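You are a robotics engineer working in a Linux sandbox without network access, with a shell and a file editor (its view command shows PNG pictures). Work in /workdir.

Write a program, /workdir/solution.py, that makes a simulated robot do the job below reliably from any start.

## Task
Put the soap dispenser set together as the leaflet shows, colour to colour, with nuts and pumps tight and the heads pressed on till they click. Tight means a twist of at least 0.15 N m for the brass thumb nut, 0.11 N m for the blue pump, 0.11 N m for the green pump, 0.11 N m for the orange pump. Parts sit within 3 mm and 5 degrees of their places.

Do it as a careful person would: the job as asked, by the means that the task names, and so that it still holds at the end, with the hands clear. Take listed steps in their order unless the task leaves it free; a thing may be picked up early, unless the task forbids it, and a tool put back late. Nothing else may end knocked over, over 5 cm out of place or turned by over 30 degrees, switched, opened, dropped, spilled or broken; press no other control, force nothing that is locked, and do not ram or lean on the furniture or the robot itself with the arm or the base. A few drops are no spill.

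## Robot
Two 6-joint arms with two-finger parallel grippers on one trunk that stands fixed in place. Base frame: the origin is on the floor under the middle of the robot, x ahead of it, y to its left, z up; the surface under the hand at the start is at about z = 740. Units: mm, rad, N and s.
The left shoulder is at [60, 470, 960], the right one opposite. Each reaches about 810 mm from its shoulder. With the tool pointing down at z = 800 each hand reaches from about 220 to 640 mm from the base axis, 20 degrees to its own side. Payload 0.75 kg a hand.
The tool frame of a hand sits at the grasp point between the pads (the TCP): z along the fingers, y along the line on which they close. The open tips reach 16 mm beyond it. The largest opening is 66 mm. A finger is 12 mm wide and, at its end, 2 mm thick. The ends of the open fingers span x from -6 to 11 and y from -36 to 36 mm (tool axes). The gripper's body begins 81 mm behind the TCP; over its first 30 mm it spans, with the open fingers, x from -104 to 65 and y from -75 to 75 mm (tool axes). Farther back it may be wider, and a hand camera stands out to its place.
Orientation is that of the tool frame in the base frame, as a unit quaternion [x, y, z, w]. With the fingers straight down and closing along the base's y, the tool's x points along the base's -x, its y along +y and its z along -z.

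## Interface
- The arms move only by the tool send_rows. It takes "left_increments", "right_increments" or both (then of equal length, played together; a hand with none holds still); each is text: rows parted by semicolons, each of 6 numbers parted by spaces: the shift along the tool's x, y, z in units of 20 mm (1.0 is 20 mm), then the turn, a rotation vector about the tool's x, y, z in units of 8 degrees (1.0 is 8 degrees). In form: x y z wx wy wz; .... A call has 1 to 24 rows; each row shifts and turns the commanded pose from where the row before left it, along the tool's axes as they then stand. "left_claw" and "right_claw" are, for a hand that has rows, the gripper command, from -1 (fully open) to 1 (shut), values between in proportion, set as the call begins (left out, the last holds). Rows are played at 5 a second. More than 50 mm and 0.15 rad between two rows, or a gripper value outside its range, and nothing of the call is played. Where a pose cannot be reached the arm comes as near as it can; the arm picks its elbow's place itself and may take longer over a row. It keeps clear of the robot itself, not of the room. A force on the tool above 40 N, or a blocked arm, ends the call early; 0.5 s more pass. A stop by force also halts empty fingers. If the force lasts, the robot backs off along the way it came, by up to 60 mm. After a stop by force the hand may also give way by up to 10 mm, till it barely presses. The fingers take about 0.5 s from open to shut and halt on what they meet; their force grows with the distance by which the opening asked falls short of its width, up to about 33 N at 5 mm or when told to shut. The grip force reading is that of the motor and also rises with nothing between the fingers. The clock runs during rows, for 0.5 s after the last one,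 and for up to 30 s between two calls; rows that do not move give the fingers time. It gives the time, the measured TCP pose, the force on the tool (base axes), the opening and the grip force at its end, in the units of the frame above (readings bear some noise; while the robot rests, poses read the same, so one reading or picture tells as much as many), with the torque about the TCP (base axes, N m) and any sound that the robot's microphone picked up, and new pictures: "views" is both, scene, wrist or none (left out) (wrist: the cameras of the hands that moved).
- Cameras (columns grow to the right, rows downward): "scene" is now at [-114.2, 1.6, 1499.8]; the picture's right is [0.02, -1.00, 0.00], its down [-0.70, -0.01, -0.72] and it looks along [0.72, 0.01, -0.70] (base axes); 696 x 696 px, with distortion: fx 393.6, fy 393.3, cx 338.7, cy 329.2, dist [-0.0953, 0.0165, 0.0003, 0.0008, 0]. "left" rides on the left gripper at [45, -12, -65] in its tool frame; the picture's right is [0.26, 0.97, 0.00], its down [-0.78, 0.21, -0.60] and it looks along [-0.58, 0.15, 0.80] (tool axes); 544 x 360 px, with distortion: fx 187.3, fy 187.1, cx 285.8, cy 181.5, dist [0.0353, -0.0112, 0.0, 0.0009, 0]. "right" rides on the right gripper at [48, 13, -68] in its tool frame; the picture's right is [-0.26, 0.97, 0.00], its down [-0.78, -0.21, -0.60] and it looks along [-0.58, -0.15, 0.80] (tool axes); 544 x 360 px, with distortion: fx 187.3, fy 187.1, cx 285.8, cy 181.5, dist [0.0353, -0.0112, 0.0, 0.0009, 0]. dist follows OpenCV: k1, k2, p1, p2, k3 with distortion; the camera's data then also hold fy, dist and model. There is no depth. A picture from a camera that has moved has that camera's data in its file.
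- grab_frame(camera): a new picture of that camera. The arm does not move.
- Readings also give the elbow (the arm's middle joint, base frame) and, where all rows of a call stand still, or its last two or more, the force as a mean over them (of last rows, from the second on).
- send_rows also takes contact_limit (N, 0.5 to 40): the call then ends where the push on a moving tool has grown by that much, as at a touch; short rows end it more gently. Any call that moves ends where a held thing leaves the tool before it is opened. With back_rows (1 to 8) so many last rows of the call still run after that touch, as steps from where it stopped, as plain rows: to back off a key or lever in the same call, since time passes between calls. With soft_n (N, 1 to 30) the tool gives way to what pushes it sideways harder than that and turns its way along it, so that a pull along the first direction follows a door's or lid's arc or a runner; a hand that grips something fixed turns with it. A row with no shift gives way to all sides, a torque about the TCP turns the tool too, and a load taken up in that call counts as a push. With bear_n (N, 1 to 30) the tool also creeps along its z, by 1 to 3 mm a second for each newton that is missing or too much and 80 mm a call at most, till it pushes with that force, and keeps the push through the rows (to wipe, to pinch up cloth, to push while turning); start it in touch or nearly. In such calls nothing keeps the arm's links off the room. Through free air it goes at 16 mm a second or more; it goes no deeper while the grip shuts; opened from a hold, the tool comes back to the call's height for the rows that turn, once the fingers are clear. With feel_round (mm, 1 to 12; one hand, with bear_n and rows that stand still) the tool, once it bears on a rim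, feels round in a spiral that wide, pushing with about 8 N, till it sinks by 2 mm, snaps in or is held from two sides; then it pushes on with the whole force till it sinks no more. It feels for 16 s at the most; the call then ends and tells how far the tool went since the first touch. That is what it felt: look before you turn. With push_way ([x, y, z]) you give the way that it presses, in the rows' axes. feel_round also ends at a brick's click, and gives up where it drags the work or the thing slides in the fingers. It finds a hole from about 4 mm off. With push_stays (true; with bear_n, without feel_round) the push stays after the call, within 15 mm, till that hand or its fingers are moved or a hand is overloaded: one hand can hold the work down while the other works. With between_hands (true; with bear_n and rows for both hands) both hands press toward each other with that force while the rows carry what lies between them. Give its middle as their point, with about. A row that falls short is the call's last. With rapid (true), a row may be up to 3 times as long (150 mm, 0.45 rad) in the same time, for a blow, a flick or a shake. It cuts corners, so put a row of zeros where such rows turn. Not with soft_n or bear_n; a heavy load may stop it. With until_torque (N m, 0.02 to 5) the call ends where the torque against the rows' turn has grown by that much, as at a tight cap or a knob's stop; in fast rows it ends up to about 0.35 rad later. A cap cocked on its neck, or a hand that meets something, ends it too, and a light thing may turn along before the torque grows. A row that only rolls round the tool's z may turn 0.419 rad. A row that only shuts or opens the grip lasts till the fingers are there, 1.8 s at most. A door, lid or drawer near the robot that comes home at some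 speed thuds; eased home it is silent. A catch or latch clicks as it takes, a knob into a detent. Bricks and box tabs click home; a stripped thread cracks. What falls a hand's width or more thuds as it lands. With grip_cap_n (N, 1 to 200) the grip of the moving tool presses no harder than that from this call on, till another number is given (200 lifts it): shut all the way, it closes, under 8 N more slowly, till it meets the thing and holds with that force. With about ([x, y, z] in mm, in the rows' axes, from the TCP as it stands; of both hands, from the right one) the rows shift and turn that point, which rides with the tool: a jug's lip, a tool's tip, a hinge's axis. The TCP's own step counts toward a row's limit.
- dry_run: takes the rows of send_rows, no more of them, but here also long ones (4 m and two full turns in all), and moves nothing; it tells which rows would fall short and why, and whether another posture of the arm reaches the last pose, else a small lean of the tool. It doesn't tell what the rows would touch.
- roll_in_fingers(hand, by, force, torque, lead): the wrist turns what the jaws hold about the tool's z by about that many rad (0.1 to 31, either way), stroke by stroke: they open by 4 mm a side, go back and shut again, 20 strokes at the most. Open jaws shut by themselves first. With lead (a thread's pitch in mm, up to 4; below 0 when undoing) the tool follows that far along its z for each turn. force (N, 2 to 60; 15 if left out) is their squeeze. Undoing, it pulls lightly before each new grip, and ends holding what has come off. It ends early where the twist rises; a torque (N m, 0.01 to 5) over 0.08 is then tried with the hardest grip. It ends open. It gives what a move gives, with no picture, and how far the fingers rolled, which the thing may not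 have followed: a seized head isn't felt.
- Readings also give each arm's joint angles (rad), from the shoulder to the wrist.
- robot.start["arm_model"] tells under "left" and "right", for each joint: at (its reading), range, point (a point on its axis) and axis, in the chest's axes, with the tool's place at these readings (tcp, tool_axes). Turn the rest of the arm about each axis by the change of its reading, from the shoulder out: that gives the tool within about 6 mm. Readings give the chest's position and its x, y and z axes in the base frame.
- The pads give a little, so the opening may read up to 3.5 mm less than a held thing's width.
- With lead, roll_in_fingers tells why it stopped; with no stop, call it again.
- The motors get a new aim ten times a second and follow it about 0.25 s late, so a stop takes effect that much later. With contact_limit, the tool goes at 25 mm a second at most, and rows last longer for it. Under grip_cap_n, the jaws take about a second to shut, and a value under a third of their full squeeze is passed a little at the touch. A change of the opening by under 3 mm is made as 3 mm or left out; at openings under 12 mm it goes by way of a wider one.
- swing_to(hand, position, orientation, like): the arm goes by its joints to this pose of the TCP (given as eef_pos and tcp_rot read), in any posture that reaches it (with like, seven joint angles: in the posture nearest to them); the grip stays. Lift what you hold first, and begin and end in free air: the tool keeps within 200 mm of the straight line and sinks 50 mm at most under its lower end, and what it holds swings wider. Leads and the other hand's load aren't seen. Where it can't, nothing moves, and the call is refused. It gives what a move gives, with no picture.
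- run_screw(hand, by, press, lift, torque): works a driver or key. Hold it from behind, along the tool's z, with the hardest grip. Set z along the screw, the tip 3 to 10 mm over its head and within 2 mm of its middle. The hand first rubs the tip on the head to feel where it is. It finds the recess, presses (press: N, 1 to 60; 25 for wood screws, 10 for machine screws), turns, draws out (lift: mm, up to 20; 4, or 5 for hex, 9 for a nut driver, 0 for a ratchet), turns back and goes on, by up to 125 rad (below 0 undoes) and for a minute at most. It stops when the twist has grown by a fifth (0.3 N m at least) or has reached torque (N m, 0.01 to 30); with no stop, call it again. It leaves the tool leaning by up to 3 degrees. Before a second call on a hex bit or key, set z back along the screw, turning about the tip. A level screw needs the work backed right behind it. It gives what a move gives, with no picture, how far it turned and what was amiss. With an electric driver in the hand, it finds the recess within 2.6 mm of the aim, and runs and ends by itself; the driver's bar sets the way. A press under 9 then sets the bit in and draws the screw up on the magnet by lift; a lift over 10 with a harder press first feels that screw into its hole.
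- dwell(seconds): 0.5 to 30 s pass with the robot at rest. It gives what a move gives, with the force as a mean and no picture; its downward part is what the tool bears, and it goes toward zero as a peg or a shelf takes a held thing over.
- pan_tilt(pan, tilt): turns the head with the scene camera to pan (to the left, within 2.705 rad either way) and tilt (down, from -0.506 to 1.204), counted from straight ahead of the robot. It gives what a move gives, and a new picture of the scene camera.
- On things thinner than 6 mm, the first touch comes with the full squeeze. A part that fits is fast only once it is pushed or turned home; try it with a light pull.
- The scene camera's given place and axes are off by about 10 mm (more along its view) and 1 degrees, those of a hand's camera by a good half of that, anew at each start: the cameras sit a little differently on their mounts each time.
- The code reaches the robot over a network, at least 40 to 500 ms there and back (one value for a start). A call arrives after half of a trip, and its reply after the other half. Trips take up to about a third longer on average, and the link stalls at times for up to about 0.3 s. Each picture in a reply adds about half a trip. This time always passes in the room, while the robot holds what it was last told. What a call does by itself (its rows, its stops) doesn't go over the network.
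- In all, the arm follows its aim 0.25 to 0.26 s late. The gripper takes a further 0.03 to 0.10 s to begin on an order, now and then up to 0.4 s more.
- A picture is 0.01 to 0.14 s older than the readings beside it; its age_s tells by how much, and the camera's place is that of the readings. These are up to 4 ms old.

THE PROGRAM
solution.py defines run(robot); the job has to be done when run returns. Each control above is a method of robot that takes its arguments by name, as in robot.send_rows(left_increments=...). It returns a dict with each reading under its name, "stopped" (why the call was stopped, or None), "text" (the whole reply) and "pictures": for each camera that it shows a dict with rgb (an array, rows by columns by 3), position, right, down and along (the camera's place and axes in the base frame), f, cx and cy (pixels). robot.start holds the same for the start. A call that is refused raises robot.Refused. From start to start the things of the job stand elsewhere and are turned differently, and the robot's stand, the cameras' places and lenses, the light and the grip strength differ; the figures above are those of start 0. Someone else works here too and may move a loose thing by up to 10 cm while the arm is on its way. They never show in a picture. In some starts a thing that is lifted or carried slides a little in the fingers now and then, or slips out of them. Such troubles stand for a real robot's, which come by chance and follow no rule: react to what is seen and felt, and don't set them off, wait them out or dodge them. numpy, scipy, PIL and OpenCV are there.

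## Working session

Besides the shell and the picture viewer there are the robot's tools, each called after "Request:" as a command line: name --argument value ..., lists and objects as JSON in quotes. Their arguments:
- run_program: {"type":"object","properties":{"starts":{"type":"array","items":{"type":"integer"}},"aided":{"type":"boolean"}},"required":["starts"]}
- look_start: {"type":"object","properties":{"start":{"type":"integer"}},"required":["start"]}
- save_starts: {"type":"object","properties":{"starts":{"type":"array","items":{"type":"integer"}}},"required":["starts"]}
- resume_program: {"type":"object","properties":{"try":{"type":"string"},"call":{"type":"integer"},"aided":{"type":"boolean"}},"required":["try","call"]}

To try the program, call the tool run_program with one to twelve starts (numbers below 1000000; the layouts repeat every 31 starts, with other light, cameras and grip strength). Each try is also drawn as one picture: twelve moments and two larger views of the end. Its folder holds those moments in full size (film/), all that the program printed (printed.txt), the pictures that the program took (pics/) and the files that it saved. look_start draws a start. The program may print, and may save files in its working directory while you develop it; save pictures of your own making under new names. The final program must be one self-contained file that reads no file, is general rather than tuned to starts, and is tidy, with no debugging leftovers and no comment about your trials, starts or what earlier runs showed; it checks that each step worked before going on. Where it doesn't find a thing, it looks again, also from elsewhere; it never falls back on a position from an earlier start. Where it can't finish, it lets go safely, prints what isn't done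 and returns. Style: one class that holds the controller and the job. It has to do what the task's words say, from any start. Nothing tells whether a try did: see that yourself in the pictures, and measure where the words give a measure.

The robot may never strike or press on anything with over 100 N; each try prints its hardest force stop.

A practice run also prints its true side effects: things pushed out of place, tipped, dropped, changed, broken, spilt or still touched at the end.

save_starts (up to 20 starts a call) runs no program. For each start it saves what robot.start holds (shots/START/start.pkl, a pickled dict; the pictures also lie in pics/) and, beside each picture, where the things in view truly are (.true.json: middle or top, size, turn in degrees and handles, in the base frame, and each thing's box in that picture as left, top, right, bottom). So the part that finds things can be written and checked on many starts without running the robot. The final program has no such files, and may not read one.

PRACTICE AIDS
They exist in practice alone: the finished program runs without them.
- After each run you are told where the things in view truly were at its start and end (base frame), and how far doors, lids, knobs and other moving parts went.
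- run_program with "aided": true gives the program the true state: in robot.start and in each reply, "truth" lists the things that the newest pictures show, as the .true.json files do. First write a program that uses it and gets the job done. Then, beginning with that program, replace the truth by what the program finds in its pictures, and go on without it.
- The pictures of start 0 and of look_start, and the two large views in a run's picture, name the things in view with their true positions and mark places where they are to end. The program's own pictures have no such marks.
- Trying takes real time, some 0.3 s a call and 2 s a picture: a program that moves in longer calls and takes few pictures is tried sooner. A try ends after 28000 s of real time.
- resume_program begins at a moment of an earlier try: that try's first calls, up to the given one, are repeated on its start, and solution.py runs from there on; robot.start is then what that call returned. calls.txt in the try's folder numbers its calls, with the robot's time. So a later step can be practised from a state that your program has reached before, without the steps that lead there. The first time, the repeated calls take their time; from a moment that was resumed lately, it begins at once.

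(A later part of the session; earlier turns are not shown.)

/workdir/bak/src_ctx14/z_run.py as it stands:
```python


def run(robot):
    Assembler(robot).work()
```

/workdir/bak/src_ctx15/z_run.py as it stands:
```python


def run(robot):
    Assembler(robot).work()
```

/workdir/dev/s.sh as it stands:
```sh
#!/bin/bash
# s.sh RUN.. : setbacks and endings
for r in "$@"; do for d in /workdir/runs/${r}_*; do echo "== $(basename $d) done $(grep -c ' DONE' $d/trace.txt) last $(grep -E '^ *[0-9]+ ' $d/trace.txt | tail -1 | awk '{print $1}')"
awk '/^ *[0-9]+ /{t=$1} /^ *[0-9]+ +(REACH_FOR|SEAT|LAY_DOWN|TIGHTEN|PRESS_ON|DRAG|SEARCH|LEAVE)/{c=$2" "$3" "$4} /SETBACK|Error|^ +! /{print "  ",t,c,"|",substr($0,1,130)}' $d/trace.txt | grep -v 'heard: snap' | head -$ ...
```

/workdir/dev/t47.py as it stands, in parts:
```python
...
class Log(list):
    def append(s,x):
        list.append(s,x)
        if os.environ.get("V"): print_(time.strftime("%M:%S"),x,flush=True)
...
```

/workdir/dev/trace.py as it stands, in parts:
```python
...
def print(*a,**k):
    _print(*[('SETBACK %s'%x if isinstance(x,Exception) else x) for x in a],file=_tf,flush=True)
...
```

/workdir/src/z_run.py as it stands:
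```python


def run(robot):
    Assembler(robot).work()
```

```bash
cd /workdir; cp -r src bak/src_075; N=16 dev/s.sh 075; awk '/FACE_FRONT blue head/{f=1} f{print} /DONE blue head/{exit}' runs/075_start234/trace.txt | cut -c1-150; grep "DONE.*head" runs/07[345]*/trace.txt | awk '{for(i=1;i<=NF;i++) if($i=="yaw") printf "%s ", $(i+1)}'
```

```text
== 075_start226 done 12 last 2225
== 075_start227 done 12 last 2595
   323 SEAT orange bottle | SETBACK the orange bottle has slipped in the fingers
   1048 LEAVE left right | SETBACK the right nut doesn't seem to sit right
   2472 SEAT orange head | SETBACK the orange head isn't held well enough
== 075_start228 done 12 last 3105
   1969 REACH_FOR orange pump | SETBACK there is no room to take the orange pump that way
   2287 REACH_FOR orange pump | SETBACK there is no room to take the orange pump that way
   2599 REACH_FOR blue head | SETBACK the blue head isn't as it was
== 075_start232 done 12 last 2711
   1901 REACH_FOR orange pump | SETBACK the orange pump isn't as it was
   2414 REACH_FOR orange head | SETBACK the orange head isn't as it was
   2456 REACH_FOR orange head | SETBACK the orange head isn't as it was
   2532 REACH_FOR orange head | SETBACK the orange head isn't held well enough
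== 075_start234 done 12 last 2114
   463 SEAT neck bar | SETBACK the stand isn't as it was
== 075_start235 done 12 last 2294
   320 REACH_FOR green bottle | SETBACK the green bottle isn't held well enough
   1744 REACH_FOR orange pump | SETBACK there is no room to take the orange pump that way
   1788 SEAT orange pump | SETBACK the orange bottle isn't as it was
== 075_start236 done 12 last 2133
   439 REACH_FOR left nut |      ! 443 STOP send stopped in row 11 (left hand): the held thing left the tool; the commanded pose is now the [473. 375. 862.] [
   439 REACH_FOR left nut | SETBACK the left arm stopped: stopped in row 11 (left hand): the held thing left the tool; the commanded pose is now the measured 
   484 SEAT left nut | SETBACK the left nut has slipped in the fingers
   1303 REACH_FOR blue pump | SETBACK there is no room to take the blue pump that way
== 075_start250 done 12 last 2310
   262 REACH_FOR blue pump | SETBACK there is no room to take the blue pump that way
1882 FACE_FRONT blue head
1882  REACH_FOR blue head left c3 w26 tilt20 e1.00 turn-42
1892   refit stand 0.92/0.1 d [ 0.4 -1.   1.5] err [-1.   0.2 -0.2] l0/0
1892   refit blue head 0.84/0.3 d [-1.  -0.1 -0.8] err [-1.1 -0.6 -0.7] l0/1
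1895   refit stand 0.93/0.0 d [ 0.2 -0.3  0.1] err [-0.9 -0.  -0.1] l0/0
1895   refit blue head 0.91/0.3 d [0.2 0.1 0.1] err [-1.  -0.6 -0.6] l0/1
1902  grip 0.69/0.2 gap 24.4 d [ 4.1 -2.8 -6.4] [ 2.  7. -3.] err [0.3 2.2 4.5] l8/1
1905  turn -42/-42  gap 24.4/33 [-15.6   5.7 154. ] yaw -12.0 tilt 1 stand [464.0, -1.0] -91.0 -97.0
1906  grip 0.64/0.1 gap 24.4 d [0.2 0.2 0.1] [ 0.  0. -0.] err [2.8 0.5 4.3] l8/1
1906  refit stand 0.77/0.2 d [ 0.1  0.4 -0.8] err [-0.6  0.4 -0.9] l0/0
1906  PRESS left 20
1913  turn -7/-7  gap 24.4/33 [-15.6   6.7 154. ] yaw -18.0 tilt 2 stand [464.0, -1.0] -91.0 -97.0
1914  grip 0.63/0.2 gap 24.4 d [ 0.1 -0.1 -0.1] [ 0. -0. -0.] err [2.6 0.4 4.3] l8/2
1914  refit stand 0.78/0.2 d [-0.2  0.3  0.1] err [-0.8  0.6 -0.8] l0/0
1917  turn 19/19  gap 24.4/34 [-16.5   2.7 154. ] yaw -1.0 tilt 2 stand [464.0, -1.0] -91.0 -86.0
1918  grip 0.66/0.1 gap 24.4 d [-0.2  0.2  0.2] [-0. -0.  0.] err [2.3 0.7 4.5] l8/2
1918  refit stand 0.86/0.1 d [ 0.1 -0.7 -0.2] err [-0.8 -0.1 -1. ] l0/0
1919  turn -4/-4  gap 24.4/33 [-16.5   2.7 154. ] yaw -4.0 tilt 2 stand [464.0, -1.0] -91.0 -90.0
1920  grip 0.66/0.1 gap 24.4 d [ 0.1 -0.1 -0.1] [-0. -0. -0.] err [2.3 1.1 4.7] l8/2
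1920  refit stand 0.82/0.1 d [-0.   0.2  0. ] err [-0.8  0.1 -1. ] l0/0
1923  LEAVE left blue head
1927   refit stand 0.91/0.1 d [0.  0.  0.2] err [-0.7  0.1 -0.8] l0/0
1927   refit blue head 0.79/0.3 d [ 0.5 -3.9 -7.3] err [-0.8 -0.5 -0.8] l1/1
1927 DONE blue head [-11.5   0.8 154. ] yaw -4.0 tilt 1 stand [464.0, -1.0] -91.0 bottle -90.0 real 2547
-1.0 0.0 1.0 0.0 0.0 1.0 -1.0 0.0 1.0 -1.0 0.0 0.0 -2.0 1.0 0.0 0.0 0.0 -1.0 0.0 0.0 0.0 0.0 1.0 1.0 -1.0 0.0 0.0 1.0 0.0 1.0 0.0 0.0 0.0 -1.0 0.0 0.0 -1.0 0.0 -1.0 0.0 -1.0 0.0 0.0 0.0 -1.0 -1.0 -1.0 0.0 0.0 1.0 0.0 1.0 0.0 1.0 2.0 0.0 0.0 -4.0 1.0 1.0 0.0 1.0 -1.0 0.0 0.0 -1.0 -1.0 1.0 1.0 
```

```bash
cd /workdir && grep -n "def fit_grip" -A42 src/c_vision.py; python - <<'E'
import glob,re,numpy as np
R=[]
for f in sorted(glob.glob('/workdir/runs/07[1-5]*/trace.txt')):
    L=open(f).read().split('\n'); ff=False
    for i,l in enumerate(L):
        if 'FACE_FRONT' in l: ff=True
        if 'DONE' in l or 'SETBACK' in l: ff=False
        m=re.match(r'\s*(\d+)\s+grip ([\d.]+)/\S+ gap \S+ d \[(.*?)\] \[(.*?)\] err \[(.*?)\] l(\d+)/(\d+)',l)
        if m and ff:
            d=np.array(m[3].split(),float); a=np.array(m[4].split(),float)
            R.append((np.linalg.norm(d),np.linalg.norm(a),float(m[2])))
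            if np.linalg.norm(d)>3.5 or np.linalg.norm(a)>6: print(f.split('/')[-2],l)
print(len(R),np.percentile(R,[50,90,99],axis=0))
E
```

```text
071_start172 1849  grip 0.58/0.4 gap 24.4 d [-0.6 -0.1  0. ] [ 5.  1. 10.] err [ 0.7 -1.1 -1.8] l1/1
072_start185 2159  grip 0.54/-0.8 gap 24.5 d [-1.2 -0.2  1. ] [ 3. -5.  2.] err [ 5.4 -3.5 -2. ] l5/0
072_start185 2257  grip 0.69/0.0 gap 24.5 d [-0.7 -0.2  1.2] [ 8.  2. 13.] err [ 5.3 -4.6  0.8] l2/1
072_start185 2326  grip 0.64/0.2 gap 24.5 d [-1.  -0.4  1. ] [ 7.  2. 14.] err [ 5.  -4.7  1. ] l2/1
074_start224 1997  grip 0.82/0.5 gap 24.3 d [ 2.4 -0.5 -3. ] [4. 1. 1.] err [-4.1  0.7  3.6] l4/0
074_start224 2116  grip 0.90/0.5 gap 24.7 d [ 0.1 -0.1  3.6] [-3.  1. -2.] err [-3.9 -3.3 -2.8] l4/3
074_start247 1964  grip 0.81/0.2 gap 24.5 d [1.  0.1 0.1] [-5.  1. -5.] err [ 4.  -5.8  0.7] l7/1
075_start234 1902  grip 0.69/0.2 gap 24.4 d [ 4.1 -2.8 -6.4] [ 2.  7. -3.] err [0.3 2.2 4.5] l8/1
654 [[0.2236068  0.         0.71      ]
 [0.83066239 1.41421356 0.82      ]
 [2.45249351 5.2335078  0.88      ]]
```

```bash
cd /workdir && grep -n "def fit_grip" -A42 src/*.py | cut -d- -f3- | cut -c1-160; awk '/FACE_FRONT/{f=1} f{print} /DONE/{f=0}' runs/074_start247/trace.txt | grep -A14 '^1964' | cut -c1-150
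```

```text
src/c_wsearch.py:76:def fit_grip(view, shape, tool, grip, swell, blockers):
    """Fits a held part near the grip that it had; the fit says if it has turned or slid since.

    A part slides mostly up or down. The first fit of a grip, which has no swell yet, allows for more of a turn,
    since the fingers right the part; of those that lie flat on the table only pumps and heads move much in that.
    A head's outline says little of its tilt, so the least turn that explains it is taken.
    """
    def fit_from(guess, shifts, turn, reaches=(12, 8, 5, 3, 2)):
        pads, start = tool @ pose(None, PAD), inverse(pose(None, PAD)) @ grip
        fit = fit_shape([view], shape, lambda x: shifted(pads @ to_pose(np.r_[0, 0, 0, x[3:]] + guess) @ start, x[:3]),
                        np.r_[shifts, [turn] * 3], reaches, blockers, swell or (0.0, 0.8))
        fit.slid = turn > 0.05
        return fit

    steady = fit_from(np.zeros(6), (1, 1, 1), 0.01 if swell else 0.025, (8, 5, 3, 2))
    if not swell and shape.kind not in ("pump", "head") and steady.share > 0.45:
        return steady
    guesses = [np.zeros(6)]
    moved = np.linalg.norm(steady.x[:3]) > 2.5 or np.linalg.norm(steady.x[3:]) > 0.07
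    if (moved or steady.share < 0.55) and shape is not BAR:
        guesses += [size * way for way in np.diag([5, 0, 5, 0.2, 0, 0.2]) if way.any() for size in (1, -1, 2, -2)]
        guesses += [turn * np.eye(6)[4] for turn in np.arange(-0.6, 0.61, 0.075)]
    if steady.share < 0.3 and shape is not BAR:
        guesses += [(x, 0, z, 0, turn, 0) for x, z in ((0, 0), (6, 0), (-6, 0), (0, 6)) for turn in np.arange(-1.2, 1.21, 0.15)]
    fits = [fit_from(guess, (2.5, 2.5, 5) if swell else (4, 4, 3), 0.1) for guess in guesses]
    for fit in fits:
        turn = np.linalg.norm(to_vector(inverse(tool @ grip) @ fit.T)[3:])
        fit.doubt = min(turn, 0.25) if shape.kind == "head" and not swell else 0.05 * (fit is not fits[0])
    best = max(fits, key=lambda fit: fit.share - fit.doubt)
    margin = {"bottle": 0.25, "bar": 0.15}.get(shape.kind, 0.1)
    return best if best.share > steady.share + margin else fits[0] if moved else steady


def part_guesses(views, masks, shape, rest, spot, floor):
    """The headings that best explain the colour at a spot, for a part that rests in a given way."""
    upright = abs(rest[2, 2]) > 0.99
    span = {"nut": 1, "bottle": 180}.get(shape.kind, 360) if upright else 360
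    poses = [pose(rot_z(turn)) @ rest for turn in np.radians(np.arange(0, span, 4 if shape.kind == "pump" else 20))]
    poses = [shifted(T, np.r_[(spot - apply(T, shape.middle))[:2], floor]) for T in poses]
    bonus = tube_contrast(views, poses) if shape.kind == "pump" else np.zeros(len(poses))
    guesses = []
    for k in np.argsort(-bonus)[:18]:
        covers, shifts = zip(*(overlap(view, *mask, shape, poses[k]) for view, mask in zip(views, masks)))
1964  grip 0.81/0.2 gap 24.5 d [1.  0.1 0.1] [-5.  1. -5.] err [ 4.  -5.8  0.7] l7/1
1966  turn -14/-14  gap 24.5/33 [-12.9   3.2 153. ] yaw -12.0 tilt 2 stand [466.0, -50.0] -89.0 85.0
1966  grip 0.82/0.2 gap 24.5 d [ 0.2  0.  -0.1] [ 0. -0. -0.] err [ 4.7 -6.7  1.1] l7/2
1966  refit stand 0.75/-0.1 d [0.3 1.2 0.7] err [ 4.4 -3.7  0.7] l1/0
1966  PRESS right 20
1972  turn -2/-2  gap 24.5/33 [-13.    2.2 155. ] yaw -13.0 tilt 2 stand [466.0, -50.0] -89.0 85.0
1973  grip 0.82/0.2 gap 24.5 d [ 0. -0. -0.] [-0. -0. -0.] err [ 3.8 -6.1  0.2] l7/2
1973  refit stand 0.79/-0.1 d [-0.4  0.3 -0.2] err [ 4.  -3.4  0.5] l1/0
1976  turn 19/19  gap 24.5/33 [-13.   -0.8 153. ] yaw 5.0 tilt 2 stand [466.0, -50.0] -89.0 96.0
1977  grip 0.81/0.2 gap 24.5 d [-0.1 -0.  -0. ] [0. 0. 0.] err [ 3.6 -6.2  0.8] l7/2
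1977  refit stand 0.04/0.5 d [0. 0. 0.] err [ 4.  -3.4  0.5] l1/0
1978  turn -5/-5  gap 24.5/33 [-14.    0.2 154. ] yaw 0.0 tilt 2 stand [466.0, -50.0] -89.0 92.0
1979  grip 0.81/0.2 gap 24.5 d [0. 0. 0.] [-0. -0.  0.] err [ 4.7 -6.   0.1] l7/2
1979  refit stand 0.06/0.7 d [0. 0. 0.] err [ 4.  -3.4  0.5] l1/0
1982  LEAVE right green head
```

```bash
cd /workdir && ls && ls src && wc -l src/* && cat mk.py
```

```text
bak
crop.py
dev
mk.py
mk.sh
pics
runs
shots
solution.py
src
start0
t47_2.txt
t47_2b.txt
trace.txt
v
worlds
a_geom.py
b_shapes.py
c_vision.py
c_wsearch.py
d_plan.py
e_motion.py
f_survey.py
g_handling.py
h_job.py
z_run.py
   281 src/a_geom.py
   141 src/b_shapes.py
   295 src/c_vision.py
   162 src/c_wsearch.py
   450 src/d_plan.py
   270 src/e_motion.py
   217 src/f_survey.py
   471 src/g_handling.py
   287 src/h_job.py
     4 src/z_run.py
  2578 total
#!/usr/bin/env python3
"""mk.py [KEY=val ...] [from=RUN:tagpart] : builds the traced solution.py;  mk.py final : the plain one"""
import sys,glob,base64,zlib,re
src=''.join(open(f).read() for f in sorted(glob.glob('/workdir/src/[a-y]_*.py')))
if sys.argv[1:]==['final']: open('/workdir/solution.py','w').write(src+open('/workdir/src/z_run.py').read()); sys.exit()
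head='\n'; tail=''
for a in sys.argv[1:]:
    k,v=a.split('=',1)
    if k=='from':
        run,tag=v.split(':'); d=glob.glob('/workdir/runs/'+run+'*')[0]; f=sorted(glob.glob(d+'/state_*'+tag+'*.pkl'))[0]; t=float(f.split('state_')[1].split('_')[0])
        calls=[l.split() for l in open(d+'/calls.txt')]; n=[c[0] for c in calls if c[0].isdigit() and abs(float(c[1])-t)<.11]
        print('resume',d.split('/')[-1],'call',n,f.split('/')[-1]); head+='STATE=%r\n'%base64.b64encode(zlib.compress(open(f,'rb').read()))
    elif k=='with': tail+=open(v).read()
    else: head+='%s=%s\n'%(k,v)
open('/workdir/solution.py','w').write(src+head+open('/workdir/dev/trace.py').read()+tail)
```

```bash
cd /workdir && grep -n "def measure_grip" -A75 src/e_motion.py
```

```text
204:    def measure_grip(self, hand, view):
205-        """Finds the held part in the fingers, and blanks it out of the view."""
206-        arm, tool = self.arms[hand], self.tool(hand)
207-        thing, hold = self.things[arm.held], arm.hold
208-        if self.is_empty(hand):
209-            raise Setback(f"the {arm.held} isn't in the fingers")
210-        if arm.held not in ORDER:
211-            return
212-        fit = fit_grip(view, thing.shape, tool, hold.grip, hold.swell, self.obstacles())
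213-        hold.unseen = 0 if fit.share > 0.3 else hold.unseen + 1
214-        if not hold.unseen:
215-            arm.grip = inverse(tool) @ fit.T
216-            if fit.slid or not hold.swell:
217-                hold.grip, hold.swell = arm.grip, (fit.swell, 0.4)
218-        thing.T = tool @ arm.grip
219-        covered = paint(np.zeros_like(view.hidden), view, thing.shape.pieces, thing.T)
220-        view.hidden = view.hidden | cv2.dilate(covered, np.ones((7, 7), np.uint8))
221-
222-    def is_empty(self, hand):
223-        return self.gap(hand) < max(self.arms[hand].hold.move.width - 8, 0.8)
224-
225-    def obstacles(self, *left_out):
226-        """What stands on the table, but for what a hand holds and the names that are left out."""
227-        held = [arm.held for arm in self.arms.values()]
228-        return [thing for name, thing in self.things.items() if name not in held and name not in left_out]
229-
230-    def balls(self, hand):
231-        """The hand with what it holds."""
232-        arm = self.arms[hand]
233-        balls = hand_balls(round(self.gap(hand)))
234-        return np.vstack([balls, carried(self.things[arm.held].shape, arm.grip)]) if arm.held else balls
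235-
236-    def withdraw(self, hand):
237-        """Draws the hand, with what it holds, out into the open; not in a direction in which that has just failed."""
238-        arm, T = self.arms[hand], self.target(hand)
239-        ways = [way for way in (ways_up(T) if arm.held else ways_back(T))
240-                if all(unit(way[-1]) @ tried < 0.97 for tried in arm.blocked)]
241-        way = next(filter(None, (way_out(hand, arm.goal, self.balls(hand), self.obstacles(), ways, tolerance)
242-                                 for tolerance in (1, 4, 10, 40))), None)
243-        if way is None:
244-            arm.blocked = []
245-            return self.swing(hand, raised(hand, arm.goal, STANDOFF))
246-        arm.blocked.append(unit((way.stops[-1] - T)[:3, 3]))
247-        for stop in way.stops:
248-            self.slide(hand, stop, 10)
249-        arm.blocked = []
250-
251-    def swing_clear(self, hand, q):
252-        """Swings to joint angles by a way that is free, if need be after drawing back."""
253-        for count in range(2):
254-            if count:
255-                self.withdraw(hand)
256-            way = route(hand, self.arms[hand].goal, q, self.balls(hand), self.obstacles(), self.floor)
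257-            for stop in way or ():
258-                self.swing(hand, stop)
259-            if way:
260-                return
261-        raise Setback(f"the {hand} arm has no free way")
262-
263-    def park(self, hand):
264-        if np.abs(self.arms[hand].goal - PARKED).max() > 0.1:
265-            self.swing_clear(hand, PARKED)
266-
267-    def travel(self, hand, q):
268-        """Goes to joint angles, with the other arm out of the way."""
269-        self.park(OTHER[hand])
270-        self.swing_clear(hand, q)
```

```bash
cd /workdir && cat src/a_geom.py src/b_shapes.py
```

```text
"""Puts the soap dispenser set together with two arms.

The hands first calibrate their joints and cameras on the stand and survey the
table. Every part is then found again from close by, gripped, measured in the
fingers and fitted, in the leaflet's order: bottles, neck bar, nuts, pumps and
heads. Each step is checked by sight or touch before the next one begins.

Lengths are in mm, angles in rad unless a name says degrees. A pose is a 4 x 4
matrix in the base frame.
"""
from collections import namedtuple
from contextlib import suppress
from functools import lru_cache
from itertools import islice
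from types import SimpleNamespace as Record

import cv2
import numpy as np
from scipy.ndimage import map_coordinates
from scipy.spatial import ConvexHull
from scipy.spatial.transform import Rotation

# ---------------------------------------------------------------- geometry

UP = np.array([0.0, 0.0, 1.0])


def rot_x(a):
    c, s = np.cos(a), np.sin(a)
    return np.array([[1, 0, 0], [0, c, -s], [0, s, c]])


def rot_y(a):
    c, s = np.cos(a), np.sin(a)
    return np.array([[c, 0, s], [0, 1, 0], [-s, 0, c]])


def rot_z(a):
    c, s = np.cos(a), np.sin(a)
    return np.array([[c, -s, 0], [s, c, 0], [0, 0, 1]])


def pose(rotation=None, position=(0, 0, 0)):
    T = np.eye(4)
    if rotation is not None:
        T[:3, :3] = rotation
    T[:3, 3] = position
    return T


def inverse(T):
    return pose(T[:3, :3].T, -T[:3, :3].T @ T[:3, 3])


def apply(T, points):
    return np.asarray(points, float) @ T[:3, :3].T + T[:3, 3]


def shifted(T, by):
    return pose(T[:3, :3], T[:3, 3] + by)


def to_pose(v):
    """The pose of a shift and a rotation vector."""
    return pose(cv2.Rodrigues(np.array(v[3:6], float))[0], v[:3])


def to_vector(T):
    return np.r_[T[:3, 3], Rotation.from_matrix(T[:3, :3]).as_rotvec()]


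def nudged(T, v):
    """T shifted and turned about its own origin, both in base axes."""
    return pose(to_pose(v)[:3, :3] @ T[:3, :3], T[:3, 3] + v[:3])


def turned_about(T, point, angle):
    """T turned about the vertical through a point."""
    return pose(rot_z(angle), point - rot_z(angle) @ point) @ T


def between(A, B, share):
    turn = to_vector(inverse(A) @ B)[3:] * share
    return pose(A[:3, :3] @ to_pose(np.r_[0, 0, 0, turn])[:3, :3],
                A[:3, 3] + share * (B[:3, 3] - A[:3, 3]))


def straight(A, B, step):
    """Poses from A (left out) to B, about a step apart."""
    move = to_vector(inverse(A) @ B)
    count = int(max(np.linalg.norm(move[:3]), 200 * np.linalg.norm(move[3:])) / step) + 1
    return [between(A, B, k / count) for k in range(1, count + 1)]


def unit(v):
    return v / (np.linalg.norm(v, axis=-1, keepdims=True) + 1e-12)


def wrap(angle, period=2 * np.pi):
    return (angle + period / 2) % period - period / 2


def heading(T):
    return np.arctan2(T[1, 0], T[0, 0])


def lean(T):
    """Degrees between a pose's z axis and the vertical."""
    return np.degrees(np.arccos(np.clip(T[2, 2], -1, 1)))


def tool_axes(azimuth, tilt, roll=0.0):
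    """A tool that points down, tilted toward an azimuth and rolled about its z."""
    return rot_z(azimuth) @ rot_y(np.pi - tilt) @ rot_z(roll)


# -------------------------------------------------------------- kinematics

HANDS = ("left", "right")
OTHER = {"left": "right", "right": "left"}
MIRROR = {"left": -1.0, "right": 1.0}
SHOULDER = {"left": np.array([60.0, 470, 960]), "right": np.array([60.0, -470, 960])}
UPPER_ARM = np.array([60.0, 0, 300])
FOREARM, HAND_LENGTH = 300.0, 199.7
JOINT_LOW = np.array([-3.0, -1.7, 0.36, -2.95, -1.75, -2.97])
JOINT_HIGH = np.array([3.0, 1.17, 2.9, 2.95, 2.1, 2.97])
JOINT_SPARE = np.array([0, 0.04, 0.08, 0.04, 0.05, 0.04])


def links(hand, q):
    """Axes of the arm's links, with the elbow's and the wrist's place."""
    s = MIRROR[hand]
    waist = rot_z(s * q[0])
    upper = waist @ rot_y(q[1])
    fore = upper @ rot_y(q[2])
    rolled = fore @ rot_z(s * q[3])
    bent = rolled @ rot_y(q[4])
    elbow = SHOULDER[hand] + upper @ UPPER_ARM
    return (upper, fore, rolled, bent, bent @ rot_z(s * q[5])), elbow, elbow + FOREARM * fore[:, 2]


def forward(hand, q):
    axes, _, wrist = links(hand, q)
    return pose(axes[4], wrist + HAND_LENGTH * axes[4][:, 2])


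def joint_lines(hand, q):
    """A point on each joint's axis, and its direction."""
    (upper, fore, rolled, bent, _), elbow, wrist = links(hand, q)
    s = MIRROR[hand]
    return (np.array([SHOULDER[hand], SHOULDER[hand], elbow, wrist, wrist, wrist]),
            np.array([s * UP, upper[:, 1], upper[:, 1], s * fore[:, 2], rolled[:, 1], s * bent[:, 2]]))


def jacobian(hand, q, point):
    places, axes = joint_lines(hand, q)
    return np.vstack([np.cross(axes, point - places).T, axes.T])


def gravity_torque(hand, q):
    """N m that the arm's own weight puts on each joint."""
    (upper, fore, _, bent, tool), elbow, wrist = links(hand, q)
    places, axes = joint_lines(hand, q)
    torque = np.zeros(6)
    for joints, mass, centre in ((2, 0.79, SHOULDER[hand] + upper @ [21, 0, 206]),
                                 (3, 0.32, elbow + 106 * fore[:, 2]),
                                 (4, 0.41, elbow + 251 * fore[:, 2]),
                                 (5, 0.12, wrist + 47 * bent[:, 2]),
                                 (6, 0.60, wrist + tool @ [-22, 0, 120])):
        arm = centre - places[:joints]
        torque[:joints] += 0.00981 * mass * (axes[:joints, 1] * arm[:, 0] - axes[:joints, 0] * arm[:, 1])
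    return torque


def postures(hand, poses, low=JOINT_LOW, high=JOINT_HIGH):
    """Joint angles for many tool poses, shaped (pose, wrist flip, joint); NaN where out of reach."""
    s, upper = MIRROR[hand], np.linalg.norm(UPPER_ARM)
    R = poses[:, :3, :3]
    wrist = poses[:, :3, 3] - HAND_LENGTH * R[:, :, 2] - SHOULDER[hand]
    azimuth = np.arctan2(wrist[:, 1], wrist[:, 0])
    cosine = ((wrist ** 2).sum(1) - upper ** 2 - FOREARM ** 2) / (2 * upper * FOREARM)
    bend = np.arccos(np.clip(cosine, -1, 1))
    pitch = (np.arctan2(np.hypot(wrist[:, 0], wrist[:, 1]), wrist[:, 2])
             - np.arctan2(FOREARM * np.sin(bend), upper + FOREARM * np.cos(bend)))
    kink = np.arctan2(UPPER_ARM[0], UPPER_ARM[2])
    ca, sa, cp, sp = np.cos(azimuth), np.sin(azimuth), np.cos(pitch + bend), np.sin(pitch + bend)
    M = np.array([[ca * cp, sa * cp, -sp], [-sa, ca, 0 * sa], [ca * sp, sa * sp, cp]]).transpose(2, 0, 1) @ R
    q = np.stack([np.stack([s * azimuth, pitch - kink, bend + kink,
                            s * np.arctan2(f * M[:, 1, 2], f * M[:, 0, 2]),
                            f * np.arccos(np.clip(M[:, 2, 2], -1, 1)),
                            s * np.arctan2(f * M[:, 2, 1], -f * M[:, 2, 0])], 1) for f in (1, -1)], 1)
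    q[((q < low) | (q > high)).any(2)] = np.nan
    return q


def joint_path(hand, poses, q, spare=0.0):
    """Joint angles that follow poses from q on without a jump; None where the arm can't."""
    path = []
    low, high = np.minimum(JOINT_LOW - spare, q - 0.005), np.maximum(JOINT_HIGH + spare, q + 0.005)
    for options in postures(hand, np.array(poses), low, high):
        jumps = np.nan_to_num(np.abs(options - q).max(1), nan=9)
        if jumps.min() > 0.6:
            return None
        q = options[jumps.argmin()]
        path.append(q)
    return path


# ------------------------------------------------------------ convex pieces

def convex(points, colour):
    """A convex piece: corners, face planes, and edges with the faces on either side."""
    points = np.asarray(points, float)
    hull = ConvexHull(points)
    face, k = np.nonzero(hull.neighbors > np.arange(len(hull.neighbors))[:, None])
    near, far = hull.equations[face], hull.equations[hull.neighbors[face, k]]
    sharp = (near[:, :3] * far[:, :3]).sum(1) < 0.99999
    corners = points[hull.vertices]
    centre = (corners.min(0) + corners.max(0)) / 2
    return Record(corners=corners, colour=colour, planes=np.unique(hull.equations.round(5), axis=0),
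                  start=points[hull.simplices[face, (k + 1) % 3]][sharp],
                  end=points[hull.simplices[face, (k + 2) % 3]][sharp],
                  near=near[sharp], far=far[sharp], centre=centre, half=corners.max(0) - centre, round=False,
                  radius=np.linalg.norm(corners - centre, axis=1).max())


def box(x, y, z, colour):
    return convex([(a, b, c) for a in x for b in y for c in z], colour)


def ring(rx, ry, z, centre=(0, 0), sides=24):
    a = np.arange(sides) * 2 * np.pi / sides
    return np.c_[centre[0] + rx * np.cos(a), centre[1] + ry * np.sin(a), np.full(sides, float(z))]


def lathe(profile, colour, centre=(0, 0), sides=24):
    """A piece about the z axis from rows of (z, radius) or (z, x radius, y radius)."""
    grow = 2 / (1 + np.cos(np.pi / sides))
    piece = convex(np.vstack([ring(grow * row[1], grow * row[-1], row[0], centre, sides)
                              for row in profile]), colour)
    piece.round = True
    return piece


def along_edges(start, end, spacing):
    """Points along line segments, with the number of the segment that each lies on."""
    length = np.linalg.norm(end - start, axis=1)
    reach = np.r_[0, np.cumsum(length)]
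    at = np.arange(spacing / 2, reach[-1], spacing)
    index = np.searchsorted(reach, at) - 1
    share = (at - reach[index]) / length[index]
    return start[index] + share[:, None] * (end - start)[index], index


def distance_to(piece, points):
    """About how far points lie outside a piece; a round one counts as the cylinder that holds it."""
    off = np.abs(points - piece.centre)
    if piece.round:
        squeeze = piece.half[0] / piece.half[1]
        beyond = np.stack([np.hypot(off[:, 0], off[:, 1] * squeeze) - piece.half[0], off[:, 2] - piece.half[2]])
    else:
        beyond = (off - piece.half).T
    distance = np.sqrt((np.maximum(beyond, 0) ** 2).sum(0)) + np.minimum(beyond.max(0), 0)
    if not piece.round and np.abs(piece.planes[:, :3]).max(1).min() < 0.999:
        distance = np.maximum(distance, (points @ piece.planes[:, :3].T + piece.planes[:, 3]).max(1))
    return distance


def pierces(piece, eye, points, limit=1.0, margin=0.0):
    """Which rays from the eye to the points meet the piece before that share of their length."""
    rays = points - eye
    hit = np.zeros(len(points), bool)
    near = np.linalg.norm(np.cross(unit(rays), piece.centre - eye), axis=1) < piece.radius + abs(margin)
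    if near.any():
        slope = rays[near] @ piece.planes[:, :3].T + 1e-12
        t = (margin - piece.planes[:, :3] @ eye - piece.planes[:, 3]) / slope
        enter, leave = np.where(slope < 0, t, 0).max(1), np.where(slope > 0, t, np.inf).min(1)
        hit[near] = (enter < leave) & (enter < limit)
    return hit


# ------------------------------------------------------ the set and the hand

TABLE = 740.0
COLOURS = ("blue", "green", "orange")
WELLS = {"blue": 85.0, "green": 0.0, "orange": -85.0}
POSTS = (143.0, -143.0)
WELL_FLOOR, POST_TOP, STUD_TOP = 10.0, 107.0, 125.5


def shape(kind, colour, pieces, holes=(), blank=None):
    corners = np.vstack([piece.corners for piece in pieces])
    coloured = [piece for piece in pieces if piece.colour == colour]
    middle = np.average([piece.centre for piece in coloured], 0, [piece.half.prod() for piece in coloured])
    return Record(kind=kind, colour=colour, pieces=pieces, holes=holes, blank=blank, corners=corners,
                  low=corners.min(0), high=corners.max(0), coloured=coloured, middle=middle)


def bottle_shape(colour):
    return shape("bottle", colour, [
        lathe([(0, 23, 33.7), (5, 23.3, 34.6), (56, 23.3, 34.6), (64, 22.6, 32), (72, 21.2, 28.4)], colour, sides=32),
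        lathe([(72, 21.2, 28.4), (79, 19.1, 24.3), (86, 16.4, 19.3)], colour, sides=32),
        lathe([(86, 16.4, 19.3), (96, 11.2, 11.2)], colour, sides=32),
        lathe([(96, 11), (120, 11)], colour)], blank=box((-25, 25), (-22, 22), (12, 52), None))


def pump_shape(colour):
    return shape("pump", colour, [
        lathe([(0, 15), (18, 15)], colour), lathe([(18, 7.5), (26, 7.5)], colour, sides=16),
        lathe([(26, 4), (38, 4)], "plain", sides=16), lathe([(-30, 2), (-18.6, 6), (0, 6)], "plain", sides=16),
        lathe([(-98, 2), (-30, 2)], "plain", sides=12)])


def head_shape(colour):
    spout = [(x, side * half, z) for x, half in ((8, 7.3), (35.5, 3)) for side in (1, -1) for z in (15, 21.5)]
    return shape("head", colour, [lathe([(13, 13), (21.3, 13), (23, 11.2)], colour),
                                  lathe([(0, 8), (13, 8)], colour, sides=16), convex(spout, colour)])


BOTTLES = {colour: bottle_shape(colour) for colour in COLOURS}
PUMPS = {colour: pump_shape(colour) for colour in COLOURS}
HEADS = {colour: head_shape(colour) for colour in COLOURS}
NUT = shape("nut", "brass", [lathe([(6, 12), (17, 12)], "brass"), lathe([(0, 7.6), (6, 7.6)], "brass", sides=16)],
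            [(0, 0, 17, 2.9), (0, 0, 0, 2.9)])
STAND = shape("stand", "dark", [box((-42.5, 42.5), (-160, 160), (0, 30), "dark")]
              + [lathe([(30, 6.5), (POST_TOP, 6.5)], "plain", (0, y), 16) for y in POSTS]
              + [lathe([(POST_TOP, 3), (STUD_TOP, 3)], "plain", (0, y), 12) for y in POSTS])
BAR = shape("bar", "plain", [box((-21, 21), (-158, 158), (0, 6), "plain")],
            [(0, y, 6, 13) for y in WELLS.values()] + [(0, y, 6, 3.5) for y in POSTS])
REST = shape("rest", "wood", [box((-30, 30), (y - 6, y + 6), (0, 16), "wood") for y in (110, -110)]
             + [box((-6, 6), (-104, 104), (0, 4), "wood")])
PEG_BOARD = shape("peg board", "wood", [box((-30, 30), (-100, 100), (0, 12), "wood")]
                  + [lathe([(12, 7), (24, 3)], None, (0, y), 8) for y in (-65, 0, 65)])
HOLDER = shape("holder", "plain", [box((-20, 20), (-105, 105), (105, 108), "plain"),
                                   box((-40, 40), (-105, 105), (0, 4), "plain")]
               + [box((-20, 20), (y - 2, y + 2), (4, 105), "plain") for y in (103, -103)],
               [(0, y, 108, 7) for y in (-70, 0, 70)])
LEAFLET = shape("leaflet", "white", [convex([(x + dx, y, z) for x, z in ((0, 0), (134, 265)) for dx in (0, 2)
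                                             for y in (-210, 210)], "white")])

SHAPES = {"stand": STAND, "neck bar": BAR, "peg board": PEG_BOARD, "pump holder": HOLDER,
          **{f"{colour} bottle": BOTTLES[colour] for colour in COLOURS}, "left nut": NUT, "right nut": NUT,
          **{f"{colour} pump": PUMPS[colour] for colour in COLOURS},
          **{f"{colour} head": HEADS[colour] for colour in COLOURS}}
SEATS = {"neck bar": (0, POST_TOP), "left nut": (POSTS[0], 119.5), "right nut": (POSTS[1], 119.5),
         **{f"{colour} {kind}": (WELLS[colour], z) for colour in COLOURS
            for kind, z in (("bottle", WELL_FLOOR), ("pump", 120.0), ("head", 150.5))}}
RESTING = {"bar": [pose()],
           "bottle": [pose(), pose(rot_y(np.pi / 2), (0, 0, 23.3))],
           "nut": [pose(), pose(rot_x(np.pi), (0, 0, 17)), pose(rot_y(np.pi / 2), (0, 0, 12))],
           "pump": [pose(rot_y(1.54), (0, 0, 14.8)), pose(rot_y(1.33), (0, 0, 14.6))],
           "head": [pose(), pose(rot_x(np.pi), (0, 0, 23)), pose(rot_y(0.5), (0, 0, 3.9))]
           + [pose(rot_y(0.29) @ rot_x(side * roll), (0, 0, z))
              for roll, z in ((np.pi / 2, 13), (1.19, 7.5)) for side in (1, -1)]}

PAD = np.array([3.0, 0.0, 10.0])
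OPEN = 66.0
MOUNTS = {"left": to_pose([47.8, -12.2, -67.4, -0.544, -0.419, 1.263]),
          "right": to_pose([47.8, 12.7, -68.7, -0.448, -0.583, 1.760])}


@lru_cache(maxsize=None)
def stand_with(*parts):
    """The stand as one shape with parts, each given by its name and by how far it has sunk into its seat."""
    return shape("stand", "dark", STAND.pieces + [convex(piece.corners + (0, *SEATS[name]) - sunk * UP, piece.colour)
                                                  for name, sunk in parts for piece in SHAPES[name].coloured])


def finger_ends(gap):
    """The tapering ends of the fingers, as the hand's camera sees them."""
    corners = [(x, y, z) for z, xs, ys in ((16.85, (-2.2, 7.6), (0.2, 1.45)), (-30, (-17.1, 17.9), (3.8, 20.6)))
               for x in xs for y in ys]
    return shape("fingers", "dark", [convex([(x, side * (gap / 2 + y), z) for x, y, z in corners], "dark")
                                     for side in (1, -1)])


def finger_roots(gap):
    """The rest of the fingers, up to the rounded knuckles below the camera."""
    profiles = (((-22, -29), (20, -29), (27, -45), (-26, -45)),
                ((-26, -45), (27, -45), (34, -52), (35, -57), (32, -64), (-26, -64)))
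    return [convex([(x - back, side * (gap / 2 + y), z) for x, z in profile for y, back in ((4.5, 0), (12, 0), (30, 7))], None)
            for profile in profiles for side in (1, -1)]


def filled(x, y, z, radius):
    """Balls (x, y, z, radius) that fill a box."""
    axes = [np.linspace(low + radius, high - radius, max(2, int(np.ceil((high - low) / (1.4 * radius)))))
            if high - low > 2 * radius else [(low + high) / 2] for low, high in (x, y, z)]
    return [(a, b, c, 1.15 * radius) for a in axes[0] for b in axes[1] for c in axes[2]]


@lru_cache(maxsize=None)
def hand_balls(gap):
    """The gripper as balls in the tool frame."""
    balls = (filled((-38, 32), (-78, 78), (-101, -72), 14.5) + filled((44, 68), (-26, 26), (-94, -68), 12)
             + filled((-118, -40), (-26, 26), (-141, -90), 18) + filled((-42, 42), (-36, 36), (-150, -100), 24)
             + [(0, 0, -175, 36), (0, 0, -205, 36)])
    finger = filled((-28, 32), (4, 32), (-72, -34), 14)
    for z in (15.2, 12, 8.5, 4.5, 0, -5, -11, -18, -26):
        share = (16.5 - z) / 46.5
        radius = max(1.4, 0.8 + 8.5 * share)
        low, high = -2.4 - 15 * share + radius, 7.8 + 11 * share - radius
        finger += [(x, 3.6 * share + radius, z, radius) for x in np.linspace(low, high, 3)]
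    return np.array(balls + [(x, side * (gap / 2 + y), z, r) for side in (1, -1) for x, y, z, r in finger])


def part_balls(model):
    """A part as balls in its own frame."""
    balls = []
    for piece in model.pieces:
        radius = max(piece.half.min(), 3.0)
        apart = max(radius, piece.half.max() / 11)
        spans = [np.linspace(-1, 1, int(np.ceil(2 * (half - radius) / apart)) + 1) * (half - radius)
                 if half > radius + 0.5 else [0.0] for half in piece.half]
        grid = np.array([(x, y, z) for x in spans[0] for y in spans[1] for z in spans[2]])
        if piece.round and len(spans[0]) > 1:
            size = np.abs(grid[:, :2]).max(0)
            grid[:, :2] /= np.maximum(np.linalg.norm(grid[:, :2] / size, axis=1), 1)[:, None]
        balls += [(*(piece.centre + point), radius) for point in grid]
    return np.array(balls)
```

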